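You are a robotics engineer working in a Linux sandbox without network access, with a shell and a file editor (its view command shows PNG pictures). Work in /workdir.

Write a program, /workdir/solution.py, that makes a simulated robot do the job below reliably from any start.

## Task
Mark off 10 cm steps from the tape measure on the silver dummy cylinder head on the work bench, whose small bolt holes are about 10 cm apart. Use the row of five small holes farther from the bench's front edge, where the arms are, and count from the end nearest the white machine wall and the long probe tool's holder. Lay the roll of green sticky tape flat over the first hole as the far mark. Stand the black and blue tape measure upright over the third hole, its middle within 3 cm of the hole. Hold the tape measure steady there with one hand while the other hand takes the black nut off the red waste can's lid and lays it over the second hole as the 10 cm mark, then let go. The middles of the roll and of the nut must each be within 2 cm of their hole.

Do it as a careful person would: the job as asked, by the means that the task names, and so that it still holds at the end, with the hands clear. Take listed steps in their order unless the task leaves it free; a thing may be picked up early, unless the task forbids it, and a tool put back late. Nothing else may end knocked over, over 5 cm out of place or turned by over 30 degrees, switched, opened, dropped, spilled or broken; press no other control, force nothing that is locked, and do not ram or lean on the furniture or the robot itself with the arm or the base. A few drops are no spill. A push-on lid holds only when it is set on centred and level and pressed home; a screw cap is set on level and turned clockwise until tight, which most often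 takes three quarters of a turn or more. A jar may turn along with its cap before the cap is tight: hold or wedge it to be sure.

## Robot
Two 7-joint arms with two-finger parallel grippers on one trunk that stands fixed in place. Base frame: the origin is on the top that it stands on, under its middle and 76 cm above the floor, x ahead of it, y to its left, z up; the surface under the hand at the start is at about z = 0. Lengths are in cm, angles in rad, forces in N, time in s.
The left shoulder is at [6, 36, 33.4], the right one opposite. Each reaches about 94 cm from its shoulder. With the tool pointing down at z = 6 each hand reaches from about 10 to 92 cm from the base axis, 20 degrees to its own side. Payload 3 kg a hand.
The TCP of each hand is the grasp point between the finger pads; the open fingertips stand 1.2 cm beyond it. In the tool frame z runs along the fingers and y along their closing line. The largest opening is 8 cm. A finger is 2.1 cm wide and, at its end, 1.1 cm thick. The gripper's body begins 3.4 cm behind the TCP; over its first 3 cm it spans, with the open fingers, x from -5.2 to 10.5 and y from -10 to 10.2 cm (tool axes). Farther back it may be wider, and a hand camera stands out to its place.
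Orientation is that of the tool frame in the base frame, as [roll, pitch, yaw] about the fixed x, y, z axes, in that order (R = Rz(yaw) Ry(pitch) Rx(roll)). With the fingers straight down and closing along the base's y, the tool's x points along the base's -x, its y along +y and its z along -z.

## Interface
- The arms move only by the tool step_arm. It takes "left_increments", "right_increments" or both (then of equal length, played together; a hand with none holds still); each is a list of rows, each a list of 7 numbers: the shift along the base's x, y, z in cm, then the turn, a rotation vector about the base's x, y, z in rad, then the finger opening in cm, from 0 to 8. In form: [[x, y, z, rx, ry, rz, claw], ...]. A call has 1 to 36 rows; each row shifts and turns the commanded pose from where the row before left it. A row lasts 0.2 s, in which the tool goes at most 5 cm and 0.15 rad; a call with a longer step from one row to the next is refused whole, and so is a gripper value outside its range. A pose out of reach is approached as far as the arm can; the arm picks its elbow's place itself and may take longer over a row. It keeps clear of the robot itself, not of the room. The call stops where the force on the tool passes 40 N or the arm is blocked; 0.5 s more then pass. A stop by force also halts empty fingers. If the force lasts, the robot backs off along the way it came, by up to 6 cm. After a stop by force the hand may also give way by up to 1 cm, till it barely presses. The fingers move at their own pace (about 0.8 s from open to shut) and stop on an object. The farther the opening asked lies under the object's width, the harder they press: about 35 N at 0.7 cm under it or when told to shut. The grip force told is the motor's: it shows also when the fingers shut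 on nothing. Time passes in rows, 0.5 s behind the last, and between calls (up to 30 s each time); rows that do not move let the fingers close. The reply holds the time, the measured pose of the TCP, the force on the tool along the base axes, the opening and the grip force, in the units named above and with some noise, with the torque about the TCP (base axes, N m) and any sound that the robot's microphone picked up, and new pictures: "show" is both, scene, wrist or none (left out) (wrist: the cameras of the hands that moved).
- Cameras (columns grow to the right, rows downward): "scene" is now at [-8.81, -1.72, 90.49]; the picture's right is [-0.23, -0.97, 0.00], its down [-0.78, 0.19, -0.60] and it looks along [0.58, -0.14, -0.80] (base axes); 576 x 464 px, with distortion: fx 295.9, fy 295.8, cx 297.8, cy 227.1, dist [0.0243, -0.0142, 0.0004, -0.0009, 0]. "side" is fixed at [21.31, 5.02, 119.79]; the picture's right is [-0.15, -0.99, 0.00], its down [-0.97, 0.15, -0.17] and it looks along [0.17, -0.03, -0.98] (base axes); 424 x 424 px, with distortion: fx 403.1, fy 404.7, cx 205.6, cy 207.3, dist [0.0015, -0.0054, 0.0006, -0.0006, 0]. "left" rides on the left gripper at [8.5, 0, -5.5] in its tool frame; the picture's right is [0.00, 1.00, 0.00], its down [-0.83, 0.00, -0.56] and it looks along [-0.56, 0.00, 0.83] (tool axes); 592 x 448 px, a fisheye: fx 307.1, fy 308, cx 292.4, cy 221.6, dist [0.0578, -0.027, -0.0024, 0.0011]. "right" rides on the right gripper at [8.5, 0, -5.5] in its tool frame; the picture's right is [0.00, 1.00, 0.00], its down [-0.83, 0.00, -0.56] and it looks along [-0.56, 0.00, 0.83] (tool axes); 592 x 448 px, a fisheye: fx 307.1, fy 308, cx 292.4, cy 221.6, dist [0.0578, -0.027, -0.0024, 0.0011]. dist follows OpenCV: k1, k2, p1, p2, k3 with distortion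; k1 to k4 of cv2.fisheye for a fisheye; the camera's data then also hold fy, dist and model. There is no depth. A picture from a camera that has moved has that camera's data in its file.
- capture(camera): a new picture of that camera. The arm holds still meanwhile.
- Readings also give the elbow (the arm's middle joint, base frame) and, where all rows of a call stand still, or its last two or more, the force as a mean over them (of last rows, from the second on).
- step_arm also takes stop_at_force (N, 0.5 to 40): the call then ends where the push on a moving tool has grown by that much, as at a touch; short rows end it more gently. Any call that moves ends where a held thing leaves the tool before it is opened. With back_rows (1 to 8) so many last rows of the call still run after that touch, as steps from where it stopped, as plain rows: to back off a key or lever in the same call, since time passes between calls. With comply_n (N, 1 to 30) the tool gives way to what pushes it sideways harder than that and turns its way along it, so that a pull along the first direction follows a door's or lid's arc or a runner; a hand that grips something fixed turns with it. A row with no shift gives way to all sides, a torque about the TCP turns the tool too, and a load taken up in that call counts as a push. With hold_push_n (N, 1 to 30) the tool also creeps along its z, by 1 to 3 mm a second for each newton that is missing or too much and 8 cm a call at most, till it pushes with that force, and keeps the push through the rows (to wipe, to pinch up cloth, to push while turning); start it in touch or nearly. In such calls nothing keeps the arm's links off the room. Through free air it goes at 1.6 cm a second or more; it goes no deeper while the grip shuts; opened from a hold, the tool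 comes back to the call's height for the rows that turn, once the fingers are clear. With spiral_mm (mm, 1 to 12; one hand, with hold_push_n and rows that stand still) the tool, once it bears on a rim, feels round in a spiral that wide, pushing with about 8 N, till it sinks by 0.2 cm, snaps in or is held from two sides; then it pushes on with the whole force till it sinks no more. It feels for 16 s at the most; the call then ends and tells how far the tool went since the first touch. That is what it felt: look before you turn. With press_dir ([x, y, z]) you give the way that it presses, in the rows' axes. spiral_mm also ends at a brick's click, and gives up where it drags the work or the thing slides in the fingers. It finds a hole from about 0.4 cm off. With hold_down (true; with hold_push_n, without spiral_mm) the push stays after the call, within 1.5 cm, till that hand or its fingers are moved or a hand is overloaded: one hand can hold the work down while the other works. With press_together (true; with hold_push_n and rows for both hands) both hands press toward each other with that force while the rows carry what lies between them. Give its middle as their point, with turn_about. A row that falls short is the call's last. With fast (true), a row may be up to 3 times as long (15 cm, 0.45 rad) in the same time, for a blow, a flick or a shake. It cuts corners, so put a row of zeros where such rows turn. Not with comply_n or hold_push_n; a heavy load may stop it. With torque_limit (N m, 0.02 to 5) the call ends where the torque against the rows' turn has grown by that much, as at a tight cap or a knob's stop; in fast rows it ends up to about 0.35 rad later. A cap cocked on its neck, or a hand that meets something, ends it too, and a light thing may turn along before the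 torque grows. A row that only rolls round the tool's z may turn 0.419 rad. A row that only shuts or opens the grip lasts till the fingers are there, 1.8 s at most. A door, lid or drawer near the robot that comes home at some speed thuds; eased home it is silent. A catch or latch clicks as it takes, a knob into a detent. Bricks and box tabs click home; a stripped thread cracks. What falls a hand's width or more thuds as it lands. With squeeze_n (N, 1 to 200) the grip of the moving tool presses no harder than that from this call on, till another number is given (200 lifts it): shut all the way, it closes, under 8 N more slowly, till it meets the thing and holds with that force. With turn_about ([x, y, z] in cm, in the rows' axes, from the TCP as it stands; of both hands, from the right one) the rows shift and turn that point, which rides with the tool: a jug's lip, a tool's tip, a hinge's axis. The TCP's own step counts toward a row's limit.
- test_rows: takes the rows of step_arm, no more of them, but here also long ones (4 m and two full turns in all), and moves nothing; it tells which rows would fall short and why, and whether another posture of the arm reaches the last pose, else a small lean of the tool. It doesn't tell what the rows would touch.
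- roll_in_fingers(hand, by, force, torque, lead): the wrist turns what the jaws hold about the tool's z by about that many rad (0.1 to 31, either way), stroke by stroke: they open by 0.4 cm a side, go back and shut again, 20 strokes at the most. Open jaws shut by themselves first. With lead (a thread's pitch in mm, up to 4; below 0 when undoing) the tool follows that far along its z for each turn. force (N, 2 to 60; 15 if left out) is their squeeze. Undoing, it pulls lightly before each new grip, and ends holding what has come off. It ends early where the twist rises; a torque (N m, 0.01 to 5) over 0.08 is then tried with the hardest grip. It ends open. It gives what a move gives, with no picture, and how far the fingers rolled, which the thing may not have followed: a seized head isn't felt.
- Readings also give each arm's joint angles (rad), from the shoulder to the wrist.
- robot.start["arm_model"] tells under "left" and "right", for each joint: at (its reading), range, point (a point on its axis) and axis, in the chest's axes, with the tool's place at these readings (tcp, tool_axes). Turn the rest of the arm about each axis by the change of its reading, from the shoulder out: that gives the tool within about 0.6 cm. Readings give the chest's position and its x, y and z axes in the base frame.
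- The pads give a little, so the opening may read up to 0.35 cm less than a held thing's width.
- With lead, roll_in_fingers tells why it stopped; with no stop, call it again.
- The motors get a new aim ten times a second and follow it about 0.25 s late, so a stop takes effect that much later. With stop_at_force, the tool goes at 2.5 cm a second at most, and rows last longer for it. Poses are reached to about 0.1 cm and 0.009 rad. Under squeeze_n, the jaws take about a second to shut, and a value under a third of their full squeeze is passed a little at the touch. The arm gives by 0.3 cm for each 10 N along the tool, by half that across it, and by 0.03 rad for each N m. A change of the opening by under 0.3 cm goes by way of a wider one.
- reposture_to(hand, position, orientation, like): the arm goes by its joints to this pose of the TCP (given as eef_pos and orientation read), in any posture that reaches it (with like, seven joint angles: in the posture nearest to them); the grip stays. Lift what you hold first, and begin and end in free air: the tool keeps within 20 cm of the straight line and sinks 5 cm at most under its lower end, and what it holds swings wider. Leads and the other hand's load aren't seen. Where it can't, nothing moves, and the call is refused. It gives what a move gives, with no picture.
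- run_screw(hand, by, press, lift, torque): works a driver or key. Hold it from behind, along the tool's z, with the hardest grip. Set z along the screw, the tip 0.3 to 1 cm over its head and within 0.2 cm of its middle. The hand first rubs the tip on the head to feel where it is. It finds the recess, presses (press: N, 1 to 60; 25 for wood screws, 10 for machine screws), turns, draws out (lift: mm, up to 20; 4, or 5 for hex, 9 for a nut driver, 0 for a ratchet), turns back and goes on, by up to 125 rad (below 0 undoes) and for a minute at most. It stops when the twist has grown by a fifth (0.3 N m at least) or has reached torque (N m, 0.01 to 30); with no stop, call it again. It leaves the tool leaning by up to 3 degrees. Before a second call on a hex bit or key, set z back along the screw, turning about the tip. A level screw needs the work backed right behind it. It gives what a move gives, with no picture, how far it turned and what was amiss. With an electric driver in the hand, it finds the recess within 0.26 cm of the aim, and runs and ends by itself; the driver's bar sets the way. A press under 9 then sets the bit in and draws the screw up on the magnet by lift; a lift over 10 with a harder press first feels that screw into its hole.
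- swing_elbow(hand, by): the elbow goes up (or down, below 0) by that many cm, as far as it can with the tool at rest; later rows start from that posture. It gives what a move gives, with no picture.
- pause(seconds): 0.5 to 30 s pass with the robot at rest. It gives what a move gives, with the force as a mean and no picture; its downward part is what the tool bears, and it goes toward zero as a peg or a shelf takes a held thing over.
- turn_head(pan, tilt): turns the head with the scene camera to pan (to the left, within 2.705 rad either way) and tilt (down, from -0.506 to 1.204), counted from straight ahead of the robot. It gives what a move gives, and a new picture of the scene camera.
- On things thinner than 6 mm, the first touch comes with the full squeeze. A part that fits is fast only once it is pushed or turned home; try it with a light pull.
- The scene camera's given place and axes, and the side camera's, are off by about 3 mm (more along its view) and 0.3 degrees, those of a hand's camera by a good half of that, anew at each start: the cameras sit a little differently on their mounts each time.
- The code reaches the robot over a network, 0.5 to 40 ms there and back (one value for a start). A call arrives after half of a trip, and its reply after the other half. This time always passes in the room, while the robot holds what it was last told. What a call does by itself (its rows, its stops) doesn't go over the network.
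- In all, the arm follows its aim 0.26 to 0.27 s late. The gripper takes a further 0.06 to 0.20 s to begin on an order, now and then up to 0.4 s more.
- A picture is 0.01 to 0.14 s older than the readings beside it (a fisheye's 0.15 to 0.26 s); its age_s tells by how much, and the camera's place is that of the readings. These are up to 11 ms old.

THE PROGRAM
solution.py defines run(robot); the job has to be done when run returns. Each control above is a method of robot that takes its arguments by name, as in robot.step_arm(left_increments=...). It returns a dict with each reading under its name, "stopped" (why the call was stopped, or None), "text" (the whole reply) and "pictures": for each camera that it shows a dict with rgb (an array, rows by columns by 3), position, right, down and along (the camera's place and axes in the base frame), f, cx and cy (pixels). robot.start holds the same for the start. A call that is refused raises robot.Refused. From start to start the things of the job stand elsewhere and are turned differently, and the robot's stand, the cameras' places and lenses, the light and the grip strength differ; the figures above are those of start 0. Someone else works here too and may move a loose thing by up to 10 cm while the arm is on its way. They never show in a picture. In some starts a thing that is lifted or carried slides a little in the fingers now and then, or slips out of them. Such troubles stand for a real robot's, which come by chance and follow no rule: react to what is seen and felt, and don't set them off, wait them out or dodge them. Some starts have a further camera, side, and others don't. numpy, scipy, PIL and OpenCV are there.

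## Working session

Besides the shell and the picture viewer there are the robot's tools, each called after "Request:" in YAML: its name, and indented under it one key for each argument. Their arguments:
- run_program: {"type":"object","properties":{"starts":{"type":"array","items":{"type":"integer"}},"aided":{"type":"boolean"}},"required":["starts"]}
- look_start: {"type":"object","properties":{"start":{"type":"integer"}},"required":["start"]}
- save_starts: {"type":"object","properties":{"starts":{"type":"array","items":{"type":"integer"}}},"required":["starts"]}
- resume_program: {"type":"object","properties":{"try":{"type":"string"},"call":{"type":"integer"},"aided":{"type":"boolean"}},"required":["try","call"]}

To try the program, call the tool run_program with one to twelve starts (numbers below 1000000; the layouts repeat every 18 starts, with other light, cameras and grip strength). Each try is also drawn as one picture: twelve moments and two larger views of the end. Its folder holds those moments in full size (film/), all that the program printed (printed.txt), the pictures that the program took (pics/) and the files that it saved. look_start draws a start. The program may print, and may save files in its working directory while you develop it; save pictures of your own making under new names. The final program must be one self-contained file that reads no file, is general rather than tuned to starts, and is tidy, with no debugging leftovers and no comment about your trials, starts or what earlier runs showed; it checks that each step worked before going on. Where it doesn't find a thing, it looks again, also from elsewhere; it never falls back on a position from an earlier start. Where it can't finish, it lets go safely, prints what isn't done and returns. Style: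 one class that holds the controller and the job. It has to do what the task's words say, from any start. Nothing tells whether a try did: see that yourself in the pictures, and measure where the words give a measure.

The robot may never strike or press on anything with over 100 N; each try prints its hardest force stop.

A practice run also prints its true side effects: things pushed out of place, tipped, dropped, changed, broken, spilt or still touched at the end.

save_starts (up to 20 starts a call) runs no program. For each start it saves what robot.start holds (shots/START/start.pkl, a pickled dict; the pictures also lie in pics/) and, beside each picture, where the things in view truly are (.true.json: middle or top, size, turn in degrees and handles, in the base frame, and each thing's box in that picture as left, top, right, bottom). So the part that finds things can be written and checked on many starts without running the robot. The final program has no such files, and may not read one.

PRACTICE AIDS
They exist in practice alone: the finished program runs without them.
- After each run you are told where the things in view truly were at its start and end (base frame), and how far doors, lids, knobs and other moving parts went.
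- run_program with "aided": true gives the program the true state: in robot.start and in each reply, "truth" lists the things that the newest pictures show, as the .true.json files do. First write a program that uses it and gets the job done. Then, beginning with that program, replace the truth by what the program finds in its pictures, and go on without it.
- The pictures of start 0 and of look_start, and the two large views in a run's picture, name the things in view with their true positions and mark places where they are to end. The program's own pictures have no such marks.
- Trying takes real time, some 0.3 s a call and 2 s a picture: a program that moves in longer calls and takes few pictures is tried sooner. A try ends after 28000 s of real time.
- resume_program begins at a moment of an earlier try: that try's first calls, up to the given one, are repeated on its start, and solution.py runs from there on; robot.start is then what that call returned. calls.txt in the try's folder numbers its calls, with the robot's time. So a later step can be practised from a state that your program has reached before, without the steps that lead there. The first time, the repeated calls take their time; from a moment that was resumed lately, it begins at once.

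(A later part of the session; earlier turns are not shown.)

```bash
cd /workdir && ls && cat mk.sh && cat src/a_head.py
```

```text
base.py
cam.py
dbg.py
kin.py
m1.txt
m2.txt
mk.sh
mock.py
mont.py
pics
runs
shots
solution.py
src
src_v1
start0
t1.py
t10.py
t11.py
t12.py
t13.py
t14.py
t2.py
t3.py
t4.py
t5.py
t6.py
t7.py
t8.py
t9.py
tab.py
v
#!/bin/bash
# mk.sh aided|dev|final
cd /workdir
case $1 in
 aided) cat src/a_head.py src/c_robot.py src/e_job.py src/z_aided.py > solution.py;;
esac
python3 -c "import ast;ast.parse(open('solution.py').read())"
"""Marks off 10 cm steps on the dummy cylinder head with the roll, the tape measure and the nut.

Lengths are in cm. A hand's pose is [x, y, z, yaw, lean, side], angles in degrees: with all three
at 0 the fingers point down and the hand's camera is on the robot's side; lean lowers the camera
and side tips the line on which the fingers close. A thing's place is its middle and its axes.
"""
from collections import namedtuple
from functools import reduce

import cv2
import numpy as np
from scipy.spatial.distance import cdist
from scipy.spatial.transform import Rotation

HANDS = ("left", "right")
ROLL, TAPE, NUT = "roll", "tape measure", "nut"
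HOLE_OF = {ROLL: 0, NUT: 1, TAPE: 2}
TRIES = 6
HOVER = 9.0

# The head: height of its plate, step of its holes, distance between its two rows, radii.
PLATE_Z, PITCH, ROW_GAP, BORE_R, HOLE_R = 11.4, 9.55, 9.5, 2.6, 0.63
# The waste can. Its lid is a dish with a flat floor.
CAN_R, LID_R, RIM_Z, DISH_Z, DISH_R, DISH_SLOPE = 8.3, 8.6, 28.9, 26.0, 2.5, 0.57
POT_R, POT_Z = 4.0, 6.0
# Half sizes of the things along their own axes, z being up when they lie or stand as asked.
HALF = {ROLL: np.array([3.1, 3.1, 0.95]), TAPE: np.array([3.55, 1.6, 3.3]),
        NUT: np.array([0.92, 0.8, 0.4])}

# What stands round the head, as boxes from its first hole: ahead (from, to), left (from, to), top.
WALL_AHEAD, WALL_LEFT = 25.2, 7.7
FURNITURE = np.array([
    (-14.7, 5.0, -44.0, 2.2, PLATE_Z),            # the head
    (-16.0, 6.3, -45.0, 4.0, 4.5),                # its base
    (5.0, 7.0, -6.6, 3.1, 12.7),                  # its clamps
    (-16.6, -14.7, -6.6, 3.1, 12.7),
    (5.0, 7.0, -39.0, -32.0, 12.7),
    (-16.6, -14.7, -39.0, -32.0, 12.7),
    (-20.5, -10.8, 5.9, 54.0, 14.0),              # the probe tool's holder
    (-18.3, -12.8, 7.7, 52.4, 23.2),              # the probe tool, with its hoses
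    (-17.8, -11.8, 10.4, 27.0, 26.5),
    (-17.8, -11.8, 27.0, 47.5, 29.3),
    (WALL_AHEAD, 90.0, WALL_LEFT, 90.0, 54.5),    # the white machine wall
    (-21.5, 90.0, 55.5, 120.0, 200.0),            # the wall on the left
    (-20.0, 10.0, -66.0, -45.0, 16.0),            # the head bolts and the control box
    (-20.0, 90.0, -120.0, -66.0, 200.0),          # the fence
    (13.0, 28.0, -66.0, -36.5, 4.2),              # the bins
    (8.0, 14.4, -42.0, 5.5, 1.7),                 # the setting bar
])

# The hand in its tool frame: boxes (low corner, high corner, rounding) and balls (x, y, z, radius).
TIP, PAD = 1.2, 0.5
HAND_BOXES = (((-2.2, -10.2, -7.0), (2.2, 10.2, -3.4), 1.2),
              ((-2.2, -10.2, -12.0), (2.2, 10.2, -7.0), 2.2),
              ((-5.3, -1.8, -7.8), (-2.2, 1.8, -4.0), 0.4))
HAND_BALLS = ((8.8, -0.6, -6.2, 1.9), (8.8, 0.6, -6.2, 1.9), (6.2, 0, -7.5, 0.9), (4, 0, -8.4, 1.0),
              (0, 0, -13.5, 4.6), (0, 0, -17, 4.6), (0, 0, -20.7, 4.8), (0, 0, -24.5, 4.6))
FINGER_TIP = ((-0.9, 0.0, -0.3), (0.9, 1.2, TIP), 0.1)
FINGER_ROOT = ((-1.1, 0.8, -3.4), (1.1, 2.7, -1.6), 0.2)
# The forearm's balls: distance from the wrist toward the elbow, distance to the side, radius.
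FOREARM = np.array([(0, 0, 5.4), (0, 4, 5.4), (0, 8, 5.4), (5, 9, 4), (10, 8.5, 4), (15, 6.5, 4.5),
                    (20, 2.5, 6), (24, 0, 6.3), (28, 0, 6.3), (32, 0, 6.3), (37, 0, 6.3)])
ARM_MARGIN = 0.7
ROOMY = 2.5
# Where each hand looks over the bench, its arm's postures there, and where it waits for the other.
REST = {"left": np.array([41.0, 16.0, 43.0, 0.0, -10.0, 0.0]),
        "right": np.array([41.0, -34.0, 42.0, 0.0, -10.0, 0.0])}
ELBOW_IN = {"left": (-0.5, -0.6, 0.77, 2.18, 0.43, 1.61, 0.11),
            "right": (-0.17, -0.55, 0.15, 2.35, 0.06, 1.51, -0.05)}
ELBOW_OUT = {"left": (0.3, -0.4, 0.15, 2.2, 0.13, 1.5, 0.42),
             "right": (0.45, -0.57, -0.33, 2.34, -0.17, 1.52, 0.21)}
ASIDE = {"left": np.array([42.0, 27.0, 55.0, 0.0, -10.0, 0.0]),
         "right": np.array([42.0, -45.0, 52.0, 0.0, -10.0, 0.0])}
DOWN = np.diag([-1.0, 1.0, -1.0])
AHEAD, LEFT, UP = np.eye(3)

Place = namedtuple("Place", "middle axes")
Choices = namedtuple("Choices", "costs poses hovers opening")
Load = namedtuple("Load", "thing place width")


class Trouble(Exception):
    """A step failed in a way that another try may mend."""


class NoRoom(Trouble):
    """The hand can't get at a place."""


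class GiveUp(Exception):
    """The job can't be finished."""


def spin(axis, angle):
    """The rotations about a unit axis by the angles, in rad."""
    cross = np.array([[0, -axis[2], axis[1]], [axis[2], 0, -axis[0]], [-axis[1], axis[0], 0]])
    angle = np.asarray(angle)[..., None, None]
    return np.eye(3) + np.sin(angle) * cross + (1 - np.cos(angle)) * (cross @ cross)


def turned(yaw):
    return spin(UP, np.radians(yaw))


def heading_of(axes):
    return np.degrees(np.arctan2(axes[1, 0], axes[0, 0]))


def usable_yaw(hand, yaw):
    """The same direction, within the full turn that suits the hand's wrist."""
    middle = 60 if hand == "right" else -60
    return (yaw - middle + 180) % 360 + middle - 180


def tool_axes(pose):
    yaw, lean, side = np.moveaxis(np.radians(pose[..., 3:]), -1, 0)
    return spin(UP, yaw) @ spin(AHEAD, side) @ spin(LEFT, -lean) @ DOWN


def pose_of(position, axes):
    yaw, side, pitch = Rotation.from_matrix(axes @ DOWN).as_euler("ZXY", degrees=True)
    return np.array([*position, yaw, -pitch, side])


def shifted(pose, shift):
    return np.concatenate([pose[..., :3] + shift, pose[..., 3:]], axis=-1)


def backed(pose, distance):
    """The pose drawn back along the fingers."""
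    return shifted(pose, -distance * tool_axes(pose)[..., 2])


def box_balls(low, high, radius):
    """Balls that line a box with rounded edges."""
    low, high = np.add(low, radius), np.subtract(high, radius)
    lines = [np.linspace(a, b, int(np.ceil((b - a) / 2.4)) + 1) for a, b in zip(low, high)]
    points = np.stack(np.meshgrid(*lines), -1).reshape(-1, 3)
    return np.c_[points, np.full(len(points), radius)]


def finger_balls(box, opening):
    one = box_balls(*box) + (0, opening / 2, 0, 0)
    return np.vstack([one, one * (1, -1, 1, 1)])


def with_radii(points, radii):
    return np.concatenate([points, np.broadcast_to(radii[:, None], (*points.shape[:-1], 1))], -1)


def carried(balls, pose):
    """Balls of the tool frame in the base frame, for one pose or many."""
    points = balls[:, :3] @ tool_axes(pose).swapaxes(-1, -2) + pose[..., None, :3]
    return with_radii(points, balls[:, 3])


def outside(*excess):
    """Signed distance to a solid, from how far a point lies beyond each pair of its faces."""
    most = reduce(np.maximum, excess)
    return np.sqrt(sum(np.maximum(part, 0) ** 2 for part in excess)) + np.minimum(most, 0)


def apart(first, second):
    return float(np.linalg.norm(np.subtract(first[:2], second[:2])))
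```

```bash
cd /workdir && cat src/c_robot.py
```

```text
class Marker:
    """The controller of both arms and the marking job."""

    def __init__(self, robot):
        self.robot = robot
        self.state = dict(robot.start)
        self.arms = {hand: self.read_arm(robot.start, hand) for hand in HANDS}
        self.aim = {hand: self.measured(hand) for hand in HANDS}
        self.claw = {hand: 8.0 for hand in HANDS}
        self.shell = np.vstack([box_balls(*box) for box in HAND_BOXES] + [HAND_BALLS])
        self.held = {}       # hand: its load, whose place is in the tool frame
        self.seen = {}       # thing: its place when last seen or put down
        self.head = None     # the first hole; x across the rows away from the robot, y to the left
        self.can = None
        self.clutter = []    # x, y, radius and height of loose things that have to stay put

    # ---- Moving ----

    def measured(self, hand):
        axes = Rotation.from_euler("xyz", self.state[hand + "_orientation"]).as_matrix()
        pose = pose_of(self.state[hand + "_eef_pos"], axes)
        pose[3] = usable_yaw(hand, pose[3])
        return pose

    def joints(self, hand):
        return np.array(self.state[hand + "_joint angles"], float)

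    def opening(self, hand):
        return self.state[hand + "_gripper_width"]

    def rows(self, hand, poses):
        rows = []
        for before, after in zip([self.aim[hand], *poses], poses):
            turn = Rotation.from_matrix(tool_axes(after) @ tool_axes(before).T).as_rotvec()
            rows.append(np.r_[after[:3] - before[:3], turn, self.claw[hand]].tolist())
        return rows

    def play(self, hand, poses, **options):
        """Takes the hand through the poses, one to a row. Tells why it was stopped, or None."""
        for first in range(0, len(poses), 36):
            part = poses[first:first + 36]
            reply = self.robot.step_arm(**{hand + "_increments": self.rows(hand, part)}, **options)
            self.state.update(reply)
            self.aim[hand] = self.measured(hand) if reply["stopped"] else part[-1]
            self.check_load(hand)
            if reply["stopped"]:
                return reply["stopped"]
        return None

    def check_load(self, hand):
        if hand in self.held and self.opening(hand) < 0.5 * self.held[hand].width:
            thing = self.held.pop(hand).thing
            self.seen.pop(thing, None)
            raise Trouble(f"the {thing} slipped out of the {hand} hand")

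    def move(self, hand, *way, pace=3.5):
        """Goes smoothly through the poses, at most pace cm to a row, and comes to rest."""
        poses, start = [], self.aim[hand]
        for goal in way:
            span = max(np.linalg.norm(goal[:3] - start[:3]) / pace,
                       np.linalg.norm(goal[3:] - start[3:]) / 6.0)
            if span > 1e-3:
                share = np.linspace(0, 1, int(1.5 * span) + 3)[1:]
                poses += [start + (goal - start) * s * s * (3 - 2 * s) for s in share]
            start = goal
        stopped = self.play(hand, poses + [start] * 2)
        if stopped:
            raise Trouble(f"the {hand} arm {stopped}")
        if np.linalg.norm(self.measured(hand)[:3] - start[:3]) > 0.8:
            self.aim[hand] = self.measured(hand)
            raise Trouble(f"the {hand} hand fell short of its goal")

    def feel(self, hand, goal, pace=0.12, force=3.0):
        """Creeps to the pose and stops at a touch. Tells whether there was one."""
        start = self.aim[hand]
        count = int(np.linalg.norm(goal[:3] - start[:3]) / pace) + 1
        poses = [start + (goal - start) * s for s in np.linspace(0, 1, count + 1)[1:]]
        return self.play(hand, poses, stop_at_force=force) is not None

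    def set_claw(self, hand, opening):
        if opening != self.claw[hand]:
            self.claw[hand] = float(opening)
            self.play(hand, [self.aim[hand]] * 3)

    def travel(self, hand, goal):
        if abs(goal - self.aim[hand]).max() < 0.5:
            return
        way = self.route(hand, goal)
        if way is None:
            raise Trouble(f"the {hand} hand has no clear way")
        self.move(hand, *way)

    # ---- Keeping clear ----

    @staticmethod
    def read_arm(start, hand):
        model, chest = start["arm_model"][hand], np.array(start["chest axes"], float)
        axes = np.array(model["axis"]) @ chest
        return {"at": np.array(model["at"]), "range": np.array(model["range"]).T,
                "points": np.array(model["point"]) @ chest + start["chest position"],
                "axes": axes / np.linalg.norm(axes, axis=1, keepdims=True),
                "tcp": np.array(model["tcp"]) @ chest + start["chest position"],
                "tool": (np.array(model["tool_axes"]) @ chest).T}

    def chain(self, hand, joints):
        """For each posture: the points and axes of the arm's joints, and the place of its tool."""
        arm, points, axes = self.arms[hand], [], []
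        turn, shift = np.tile(np.eye(3), (len(joints), 1, 1)), 0.0
        for point, axis, angle in zip(arm["points"], arm["axes"], (joints - arm["at"]).T):
            points.append(turn @ point + shift)
            axes.append(turn @ axis)
            turn = turn @ spin(axis, angle)
            shift = points[-1] - turn @ point
        return np.stack(points, 1), np.stack(axes, 1), turn @ arm["tcp"] + shift, turn @ arm["tool"]

    def follow(self, hand, joints, poses):
        """The postures for nearby poses with the least joint motion, and which are in reach."""
        wanted, (low, high) = tool_axes(poses), self.arms[hand]["range"]
        for _ in range(3):
            points, axes, tcp, tool = self.chain(hand, joints)
            error = np.c_[(poses[:, :3] - tcp) / 100, np.cross(tool, wanted, axis=1).sum(2) / 2]
            jacobian = np.concatenate([np.cross(axes, tcp[:, None] - points) / 100, axes], 2)
            square = jacobian.swapaxes(1, 2) @ jacobian + 1e-5 * np.eye(6)
            step = jacobian @ np.linalg.solve(square, error[..., None])
            joints = np.clip(joints + step[..., 0], low + 0.02, high - 0.02)
        return joints, np.abs(error).max(1) < 1e-3

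    def joint_room(self, hand, joints):
        low, high = self.arms[hand]["range"]
        return np.minimum(joints - low, high - joints).min(1)

    def hand_balls(self, hand, opening=None, tips=True):
        """The hand and what it holds, in the tool frame."""
        opening = self.claw[hand] if opening is None else opening
        if hand in self.held and tips:
            opening = self.held[hand].width
        balls = [self.shell, finger_balls(FINGER_ROOT, opening)]
        if tips:
            balls.append(finger_balls(FINGER_TIP, opening))
            if hand in self.held:
                thing, (middle, axes), _ = self.held[hand]
                load = box_balls(-HALF[thing], HALF[thing], 0.3)
                balls.append(with_radii(load[:, :3] @ axes.T + middle, load[:, 3]))
        return np.vstack(balls)

    def arm_balls(self, hand, joints):
        points, axes, tcp, tool = self.chain(hand, joints)
        wrist, elbow = points[:, 4:5], points[:, 3:4]
        along = axes[:, 4:5] * np.sign((axes[:, 4:5] * (elbow - wrist)).sum(2, keepdims=True))
        side = axes[:, 5:6] * (1 if hand == "right" else -1)
        middles = [wrist + FOREARM[:, :1] * along + FOREARM[:, 1:2] * side,
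                   elbow + np.array([[-6], [0], [6]]) * axes[:, 3:4],
                   elbow + np.array([[0.25], [0.5]]) * (points[:, 1:2] - elbow),
                   (wrist + (tcp - 20.7 * tool[..., 2])[:, None]) / 2]
        radii = np.r_[FOREARM[:, 2], [6.3] * 5, 5.2] + ARM_MARGIN
        return with_radii(np.concatenate(middles, 1), radii)

    def other_arm(self, hand):
        other = HANDS[1 - HANDS.index(hand)]
        return np.vstack([carried(self.hand_balls(other), self.aim[other]),
                          self.arm_balls(other, self.joints(other)[None])[0]])

    def dish(self, points):
        """Height of the lid's dish under the points."""
        radius = np.linalg.norm(points[..., :2] - self.can, axis=-1)
        return np.minimum(DISH_Z + DISH_SLOPE * np.maximum(radius - DISH_R, 0), RIM_Z)

    def room_gaps(self, points, ignore=None):
        """The distance from each point to the bench and all on it but one thing."""
        x, y, z = np.moveaxis(points, -1, 0)
        gaps = [z]
        if self.head is not None:
            u, v, _ = np.moveaxis((points - self.head.middle) @ self.head.axes, -1, 0)
            gaps += [outside(np.maximum(near - u, u - far), np.maximum(right - v, v - left), z - top)
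                     for near, far, right, left, top in FURNITURE]
        if self.can is not None:
            u, v = x - self.can[0], y - self.can[1]
            radius = np.hypot(u, v)
            gaps.append(outside(radius - LID_R - 0.2, z - self.dish(points)))
            ears = outside(abs(u) - 3.0, abs(v) - LID_R - 2.4, abs(z - 25.5) - 3.4)
            gaps.append(np.maximum(ears, LID_R - radius))
        gaps += [outside(np.hypot(x - u, y - v) - radius, z - top)
                 for u, v, radius, top in self.clutter]
        for thing, (middle, axes) in self.seen.items():
            if thing != ignore:
                u, v, w = np.moveaxis(abs((points - middle) @ axes), -1, 0)
                a, b, c = HALF[thing]
                gaps.append(outside(np.hypot(u, v) - a, w - c) if thing == ROLL
                            else outside(u - a, v - b, w - c))
        return reduce(np.minimum, gaps)

    def clearance(self, balls, other, ignore=None):
        """For each set of balls, the least distance to the room and to the other arm."""
        points = balls[..., :3]
        gaps = self.room_gaps(points, ignore)
        if other is not None:
            between = (cdist(points.reshape(-1, 3), other[:, :3]) - other[:, 3]).min(1)
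            gaps = np.minimum(gaps, between.reshape(gaps.shape))
        return (gaps - balls[..., 3]).min(-1)

    def sweep(self, hand, ways, joints, balls=None, other=None, ignore=None):
        """For each way: its least gap, how cramped it is in all, and the posture at its end."""
        least, cramp = np.full(len(ways), np.inf), np.zeros(len(ways))
        joints = np.broadcast_to(joints, (len(ways), 7))
        for start, goal in zip(ways.swapaxes(0, 1), ways.swapaxes(0, 1)[1:]):
            lengths = np.linalg.norm((goal - start) / (1, 1, 1, 4, 4, 4), axis=1)
            count = int(lengths.max() / 2.5) + 1
            for step in range(count + 1):
                poses = start + (goal - start) * step / count
                joints, reached = self.follow(hand, joints, poses)
                gaps = np.where(reached, 1.0 + 20 * self.joint_room(hand, joints), -5.0)
                if balls is not None:
                    body = np.concatenate([carried(balls, poses), self.arm_balls(hand, joints)], 1)
                    gaps = np.minimum(gaps, self.clearance(body, other, ignore))
                least = np.minimum(least, gaps)
                cramp += lengths / count * (1 if 0 < step < count else 0.5) * np.maximum(ROOMY - gaps, 0) ** 2
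        return least, cramp, joints

    def in_reach(self, hand, way):
        """Asks the robot whether it can take the hand along the way."""
        reply = self.robot.test_rows(**{hand + "_increments": self.rows(hand, way)})
        return "every row is in reach" in reply["text"]

    def route(self, hand, goal, balls=None, then=()):
        """A short, low way to the goal with room to spare, or None."""
        start, joints, other = self.aim[hand], self.joints(hand), self.other_arm(hand)
        balls = self.hand_balls(hand) if balls is None else balls
        ways, lowest = [np.linspace(start, goal, 5)], max(start[2], goal[2])
        for height in (lowest, lowest + 4, max(lowest + 8, 35)):
            first, last = (shifted(pose, (height - pose[2]) * UP) for pose in (start, goal))
            middle = (first + last) / 2
            ways += [np.array([start, first, np.r_[middle[:3], pose[3:]], last, goal])
                     for pose in (start, middle, goal)]
        nudges = np.zeros((12, 5, 6))
        nudges[:, 1:4, :4] = np.eye(12).reshape(12, 3, 4) * (1, 1, 1, 4)
        ways, nudges = np.array(ways), np.vstack([np.zeros((1, 5, 6)), nudges, -nudges])
        for stride in (6, 6, 6, 3, 3, 3, 0):
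            gaps, cramp, _ = self.sweep(hand, ways, joints, balls, other)
            length = np.linalg.norm(np.diff(ways, axis=1) / (1, 1, 1, 4, 4, 4), axis=2).sum(1)
            best = np.argmin(cramp + 50 * np.maximum(1 - gaps, 0) + 0.05 * length)
            way, gap = ways[best], gaps[best]
            if cramp[best] < 3 and gap > 1.2:
                break
            ways = way + stride * nudges
        now = self.sweep(hand, np.array([[start, start]]), joints, balls, other)[0][0]
        if gap > min(0.3, now - 0.15) and self.in_reach(hand, [*way[1:], *then]):
            return way[1:]
        return None
```

```bash
cd /workdir && cat src/e_job.py src/z_aided.py
```

```text
    # ---- Taking and putting ----

    def hole(self, thing):
        return self.head.middle - HOLE_OF[thing] * PITCH * self.head.axes[:, 1]

    def on_lid(self, place):
        return apart(place.middle, self.can) < LID_R and place.middle[2] > DISH_Z - 2

    @staticmethod
    def options(hand, *choices):
        """All combinations of the choices, as columns; the first choice is the yaw."""
        yaw, *others = (column.ravel() for column in np.meshgrid(*choices))
        return usable_yaw(hand, yaw), *others

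    @staticmethod
    def poses_at(point, yaw, lean, slide, side=0.0):
        """Poses at a point, slid toward the camera's side."""
        points = point - slide[:, None] * turned(yaw)[..., 0]
        return np.c_[points, yaw, lean, np.broadcast_to(side, yaw.shape)]

    def touching(self, poses, opening, floor):
        """The poses at the height where the fingertips touch the floor, or the lid's dish if None."""
        tips = carried(finger_balls(FINGER_TIP, opening), poses)
        floor = self.dish(tips) if floor is None else floor
        return shifted(poses, (floor - tips[..., 2] + tips[..., 3]).max(1)[:, None] * UP)

    def grips(self, thing, hand, place):
        """The ways to grip the thing as it rests, and its width in that grip."""
        heading, floor = heading_of(place.axes), place.middle[2] - HALF[thing][2]
        if thing == ROLL:
            yaw, lean, slide = self.options(hand, np.arange(0, 360, 10), np.arange(-20, 26, 5), (0, 0.6))
            poses = backed(self.poses_at(place.middle, yaw, lean, slide), PAD)
            poses = self.touching(poses, 8.0, floor + 0.3)
            costs = 0.015 * abs(lean) + 0.003 * abs(yaw) + 0.7 * slide
            return Choices(costs, poses, backed(poses, HOVER), 8.0), 2 * HALF[ROLL][0]
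        if thing == TAPE:
            yaw, lean, slide, side = self.options(hand, (heading, heading + 180), np.arange(-20, 36, 5),
                                                  (0, 1, 1.8), (0, -8, 8))
            poses = self.poses_at(place.middle + 1.5 * UP, yaw, lean, slide, side)
            costs = 0.01 * abs(lean) + 0.15 * abs(side) + 0.5 * slide + 0.004 * abs(abs(yaw) - 90)
            return Choices(costs, poses, backed(poses, HOVER), 7.0), 2 * HALF[TAPE][1]
        yaw, lean, slide = self.options(hand, heading + 60 * np.arange(6), (8, 4), (0, 0.35, -0.35))
        poses = backed(self.poses_at(place.middle, yaw, lean, slide), PAD + 0.3)
        poses = self.touching(poses, 2.1, None if self.on_lid(place) else floor)
        costs = 4 * poses[:, 2] + 0.6 * abs(slide) + 0.003 * abs(yaw) - 0.02 * lean
        return Choices(costs, poses, backed(poses, HOVER), 3.0), 2 * HALF[NUT][1]

    def holds(self, thing, hand, place):
        """Ways to hold the standing tape measure that leave the second hole free."""
        heading = heading_of(place.axes) % 180
        yaw, lean, slide = self.options(hand, [heading], (12, 15, 18), [0.8])
        poses = self.poses_at(place.middle + 1.5 * UP, yaw, lean, slide)
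        return Choices(0.1 * abs(lean - 18), poses, backed(poses, HOVER), 6.0), 2 * HALF[TAPE][1]

    def rate(self, hand, thing, choices, start, joints, other=None):
        """The cost of each choice, raised where it is cramped and infinite where there's no room."""
        def rated(gaps):
            return np.where(gaps > 0.1, costs - 1.5 * np.minimum(gaps, 1) - 0.5 * np.minimum(gaps, ROOMY),
                            np.inf)

        costs, poses, hovers, opening = choices
        body = self.hand_balls(hand, opening, tips=False)
        tips = carried(finger_balls(FINGER_TIP, opening), shifted(poses, 0.6 * UP))
        gaps = self.clearance(carried(body, poses), other, thing)
        gaps[self.clearance(tips, other, thing) < 0.2] = 0
        near = np.argsort(rated(gaps))[:min(150, np.count_nonzero(gaps > 0.1))]
        gaps[np.setdiff1d(np.arange(len(gaps)), near)] = 0
        if len(near):
            reach, _, joints = self.sweep(hand, np.stack(np.broadcast_arrays(start, hovers[near]), 1), joints)
            ways = np.stack([hovers[near], poses[near], backed(poses[near], HOVER)], 1)
            gaps[near] = np.minimum(reach, self.sweep(hand, ways, joints, body, other, thing)[0])
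        return rated(gaps)

    def choose(self, hand, thing, choices):
        """The best pose at the thing that the hand can get to, and the way to hover over it."""
        rates = self.rate(hand, thing, choices, self.aim[hand], self.joints(hand), self.other_arm(hand))
        for index in np.argsort(rates)[:min(4, np.isfinite(rates).sum())]:
            pose = choices.poses[index]
            way = self.route(hand, choices.hovers[index], self.hand_balls(hand, choices.opening), [pose])
            if way is not None:
                return pose, way
        raise Trouble(f"the {hand} hand has no room at the {thing}")

    def make_ready(self, thing, hands):
        """Picks the hand and the posture that suit the thing best, and sends the other hand aside."""
        stances = [(hand, None, self.aim[hand], self.joints(hand), -0.2) for hand in hands]
        stances += [(hand, posture, REST[hand], np.array(posture), 0.0)
                    for hand in hands for posture in (ELBOW_IN[hand], ELBOW_OUT[hand])]
        rates = [self.rate(hand, thing, self.grips(thing, hand, self.seen[thing])[0], start, joints).min()
                 + bias + 0.4 * (hand != hands[0]) for hand, _, start, joints, bias in stances]
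        hand, posture = stances[int(np.argmin(rates))][:2]
        other = HANDS[1 - HANDS.index(hand)]
        if other not in self.held:
            self.travel(other, ASIDE[other])
        if posture is not None:
            self.rest(hand, posture)
        return hand

    def approach(self, thing, hand, grips):
        """Brings open fingers just over the thing, following it if it has been moved."""
        for _ in range(TRIES):
            place = self.seen[thing]
            choices, width = grips(thing, hand, place)
            chosen, way = self.choose(hand, thing, choices)
            self.set_claw(hand, choices.opening)
            self.move(hand, *way)
            pose = chosen
            for back in (HOVER, 4.0 if thing == TAPE else 2.5):
                self.move(hand, backed(pose, back), pace=1.5)
                now = self.sight(thing, hand)
                if now is None or self.has_moved(thing, place, now):
                    self.move(hand, backed(pose, HOVER))
                    break
                pose = shifted(chosen, now.middle - place.middle)
            else:
                self.move(hand, backed(pose, back), pace=1.0)
                return pose, choices.opening, width
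            if now is None:
                raise Trouble(f"the {thing} is no longer there")
        raise Trouble(f"the {thing} doesn't stay in one place")

    @staticmethod
    def has_moved(thing, before, now):
        period = {ROLL: 1e-3, TAPE: 180, NUT: 60}[thing]
        twist = (heading_of(now.axes) - heading_of(before.axes) + period / 2) % period - period / 2
        return np.linalg.norm(now.middle - before.middle) > 0.6 or abs(twist) > 8

    def grip(self, thing, hand, grips):
        """Closes the hand on the thing where it rests."""
        pose, opening, width = self.approach(thing, hand, grips)
        if thing == NUT:
            self.feel(hand, shifted(pose, UP), pace=0.25)
            self.feel(hand, shifted(pose, -0.5 * UP), pace=0.08, force=2.5)
            if self.aim[hand][2] < pose[2] + 0.5:
                self.set_claw(hand, 2.1)
                self.feel(hand, shifted(self.aim[hand], -0.6 * UP), pace=0.06, force=2.5)
                self.move(hand, shifted(self.aim[hand], 0.06 * UP))
        else:
            self.feel(hand, pose, pace=0.25, force=4.0)
        if self.aim[hand][2] < pose[2] + 0.5:
            self.set_claw(hand, 0.0)
            if abs(self.opening(hand) - width) < 0.5:
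                place, now = self.seen.pop(thing), self.measured(hand)
                axes = tool_axes(now)
                middle = (place.middle - now[:3]) @ axes * (1, 0, 1)
                self.held[hand] = Load(thing, Place(middle, axes.T @ place.axes), self.opening(hand))
                return
        self.set_claw(hand, opening)
        self.move(hand, backed(self.aim[hand], HOVER), pace=1.5)
        raise Trouble(f"the fingers missed the {thing}")

    @staticmethod
    def parting(thing, width):
        """The opening that sets a thing free."""
        return min(8.0, width + (1.6 if thing == NUT else 3.0))

    def put(self, hand, spot, yaws, costs):
        """Carries the held thing to the spot, lowers it till it rests there and lets go."""
        thing, (middle, axes), width = self.held[hand]
        poses = np.array([np.r_[spot + HALF[thing][2] * UP, yaw, pose_of(spot, axes.T)[4:]]
                          for yaw in yaws])
        poses = shifted(poses, -tool_axes(poses) @ middle)
        choices = Choices(costs, poses, shifted(poses, 2.5 * UP), self.parting(thing, width))
        pose, way = self.choose(hand, thing, choices)
        self.move(hand, *way, pace=2.5)
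        self.feel(hand, shifted(pose, 0.8 * UP), pace=0.25)
        for _ in range(TRIES):
            before = self.aim[hand][2]
            if not self.feel(hand, shifted(pose, -0.8 * UP), pace=0.1) or before - self.aim[hand][2] < 0.1:
                break
        self.let_go(hand)

    def let_go(self, hand):
        thing, (middle, axes), width = self.held.pop(hand)
        now = self.measured(hand)
        self.seen[thing] = Place(now[:3] + tool_axes(now) @ middle, tool_axes(now) @ axes)
        self.set_claw(hand, self.parting(thing, width))
        self.move(hand, backed(self.aim[hand], HOVER), pace=1.5)

    def in_place(self, thing, within):
        place = self.seen.get(thing)
        return (place is not None and apart(place.middle, self.hole(thing)) < within
                and abs(place.middle[2] - PLATE_Z - HALF[thing][2]) < 0.6 and place.axes[2, 2] > 0.95)

    def bring(self, thing, hands):
        """One try at getting the thing over its hole, ending with a look at it."""
        if thing not in self.seen:
            self.search(thing)
        hand = self.make_ready(thing, hands)
        self.grip(thing, hand, self.grips)
        self.move(hand, backed(self.aim[hand], 2.5), pace=1.0)
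        if thing == ROLL:
            yaws = usable_yaw(hand, np.arange(0, 360, 15))
            costs = 0.003 * abs(yaws - self.aim[hand][3])
        else:
            turns = np.array([0, -5, 5, -10, 10, -20, 20])
            yaws = heading_of(self.head.axes) + (90 if hand == "right" else -90) + turns
            costs = 0.04 * abs(turns)
        self.put(hand, self.hole(thing), yaws, costs)
        self.sight(thing, hand)

    # ---- The job ----

    def persist(self, what, step, done):
        """Repeats a step till it is seen to be done."""
        for _ in range(TRIES):
            if done():
                return
            try:
                step()
            except Trouble as trouble:
                print(f"While trying to {what}: {trouble}.")
                self.recover()
        if not done():
            raise GiveUp(f"could not {what}")

    def recover(self):
        pass

    def rest(self, hand, posture):
        self.travel(hand, REST[hand])
        self.set_claw(hand, 8.0)
        self.state.update(self.robot.reposture_to(
            hand=hand, position=self.state[hand + "_eef_pos"],
            orientation=self.state[hand + "_orientation"], like=list(posture)))
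        self.aim[hand] = self.measured(hand)

    def hold_tape(self):
        self.travel("left", ASIDE["left"])
        self.rest("right", ELBOW_OUT["right"])
        self.grip(TAPE, "right", self.holds)

    def run(self):
        self.survey()
        self.persist("lay the roll over the first hole", lambda: self.bring(ROLL, ("right", "left")),
                     lambda: self.in_place(ROLL, 1.0))
        self.persist("stand the tape measure over the third hole",
                     lambda: self.bring(TAPE, ("right", "left")), lambda: self.in_place(TAPE, 1.0))
        self.persist("hold the tape measure", self.hold_tape, lambda: "right" in self.held)
        self.persist("lay the nut over the second hole", lambda: self.bring(NUT, ("left",)),
                     lambda: self.in_place(NUT, 1.0))
        self.travel("left", REST["left"])
        self.let_go("right")
        self.travel("right", REST["right"])


NAMES={'insulating tape':ROLL,'tape measure':TAPE,'black nut':NUT}
LOG=open('log.txt','w')
def log(*a): print(*a,file=LOG,flush=True)
class Aided(Marker):
    n=0; last={}
    def snap(s,cam):
        import pickle
        o=s.robot.capture(camera=cam)
        T=o['truth']; T=T['things'] if isinstance(T,dict) else T
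        T={t['name']:t for t in T}
        s.n+=1
        pickle.dump(dict(cam=cam,pic=o['pictures'][cam],truth=T,held=dict((h,v[0]) for h,v in s.held.items()),opening={h:s.opening(h) for h in HANDS},aim={h:s.measured(h) for h in HANDS}),open(f'snap{s.n:03d}.pkl','wb'))
        for n,t in T.items():
            if n in NAMES:
                v=(t['centre'],t['yaw'],t['tilt'])
                if s.last.get(n)!=v: log('   truth',s.n,cam,n,v,t['size'],t['foot_top_z'],'t',s.state['t']); s.last[n]=v
        return T
    def take(s,T,things):
        for n,t in T.items():
            if NAMES.get(n) in things:
                k=NAMES[n]; old=s.seen.get(k); s.seen[k]=Place(np.array(t['centre']),turned(t['yaw']))
                if old is not None and np.linalg.norm(old.middle-t['centre'])>0.3: print('moved',k,np.round(old.middle,1).tolist(),'->',t['centre'],t['yaw'],t['tilt'],'t',s.state['t'])
                if 35<t['tilt']<150: print('tilted',k,t['centre'],t['yaw'],t['tilt']); raise GiveUp('tilted')
    def survey(s):
        T={}
        for h in HANDS: s.rest(h,ELBOW_IN[h])
        for c in('left','right'): T.update(s.snap(c))
        if 'dummy head on the bench' not in T or 'waste can lid' not in T: T.update(s.snap('scene'))
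        c=T['dummy head on the bench']['centre']; s.head=Place(np.array([37.7,c[1]+20.3,PLATE_Z]),np.eye(3))
        s.can=np.array(T['waste can lid']['centre'][:2])
        s.clutter=[(*(s.can-(7,28.7)),4,6)]
        s.take(T,NAMES.values())
    def sight(s,thing,hand):
        T=s.snap(hand)
        if not any(NAMES.get(n)==thing for n in T): s.seen.pop(thing,None)
        s.take(T,[thing]); return s.seen.get(thing)
    def search(s,thing):
        for h in HANDS:
            if h not in s.held:
                s.set_claw(h,8); s.travel(h,REST[h]); s.take(s.snap(h),[thing])
        if thing not in s.seen: s.take(s.snap('scene'),[thing])
        if thing not in s.seen: raise GiveUp('lost')
        print('found',thing,s.seen[thing].middle)
    def choose(s,hand,thing,ch):
        p,w=Marker.choose(s,hand,thing,ch); log(' choose',hand,thing,np.round(p,2).tolist(),np.round(w).tolist()); return p,w
    def in_reach(s,hand,way):
        r=Marker.in_reach(s,hand,way)
        if not r: log(' not in reach',s.robot.test_rows(**{hand+'_increments':s.rows(hand,way)})['text']); print('NIR',hand)
        return r
    def play(s,hand,poses,**k):
        try: r=Marker.play(s,hand,poses,**k)
        finally:
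            st=s.state; notes=[l for l in st['text'].split('\n') if any(w in l for w in('leant','sound','hardest','heard','slid','short','thud'))]
            log(f"  t{st['t']} {hand} {np.round(s.measured(hand),2).tolist()} w{s.opening(hand)} g{st[hand+'_grip_force']} F{st[hand+'_ft_force']} M{st[hand+'_torque']} q {np.round(s.joints(hand),1).tolist()}",(st['stopped'] or '')[:210],notes)
            if notes: print('t',st['t'],str(notes)[:150])
        return r
def run(robot):
    m=Aided(robot)
    try: m.run()
    except (GiveUp,Trouble) as e: print('GIVEUP',e)
    print('END',m.state['t'],{k:np.round(v.middle,1).tolist() for k,v in m.seen.items()})
```

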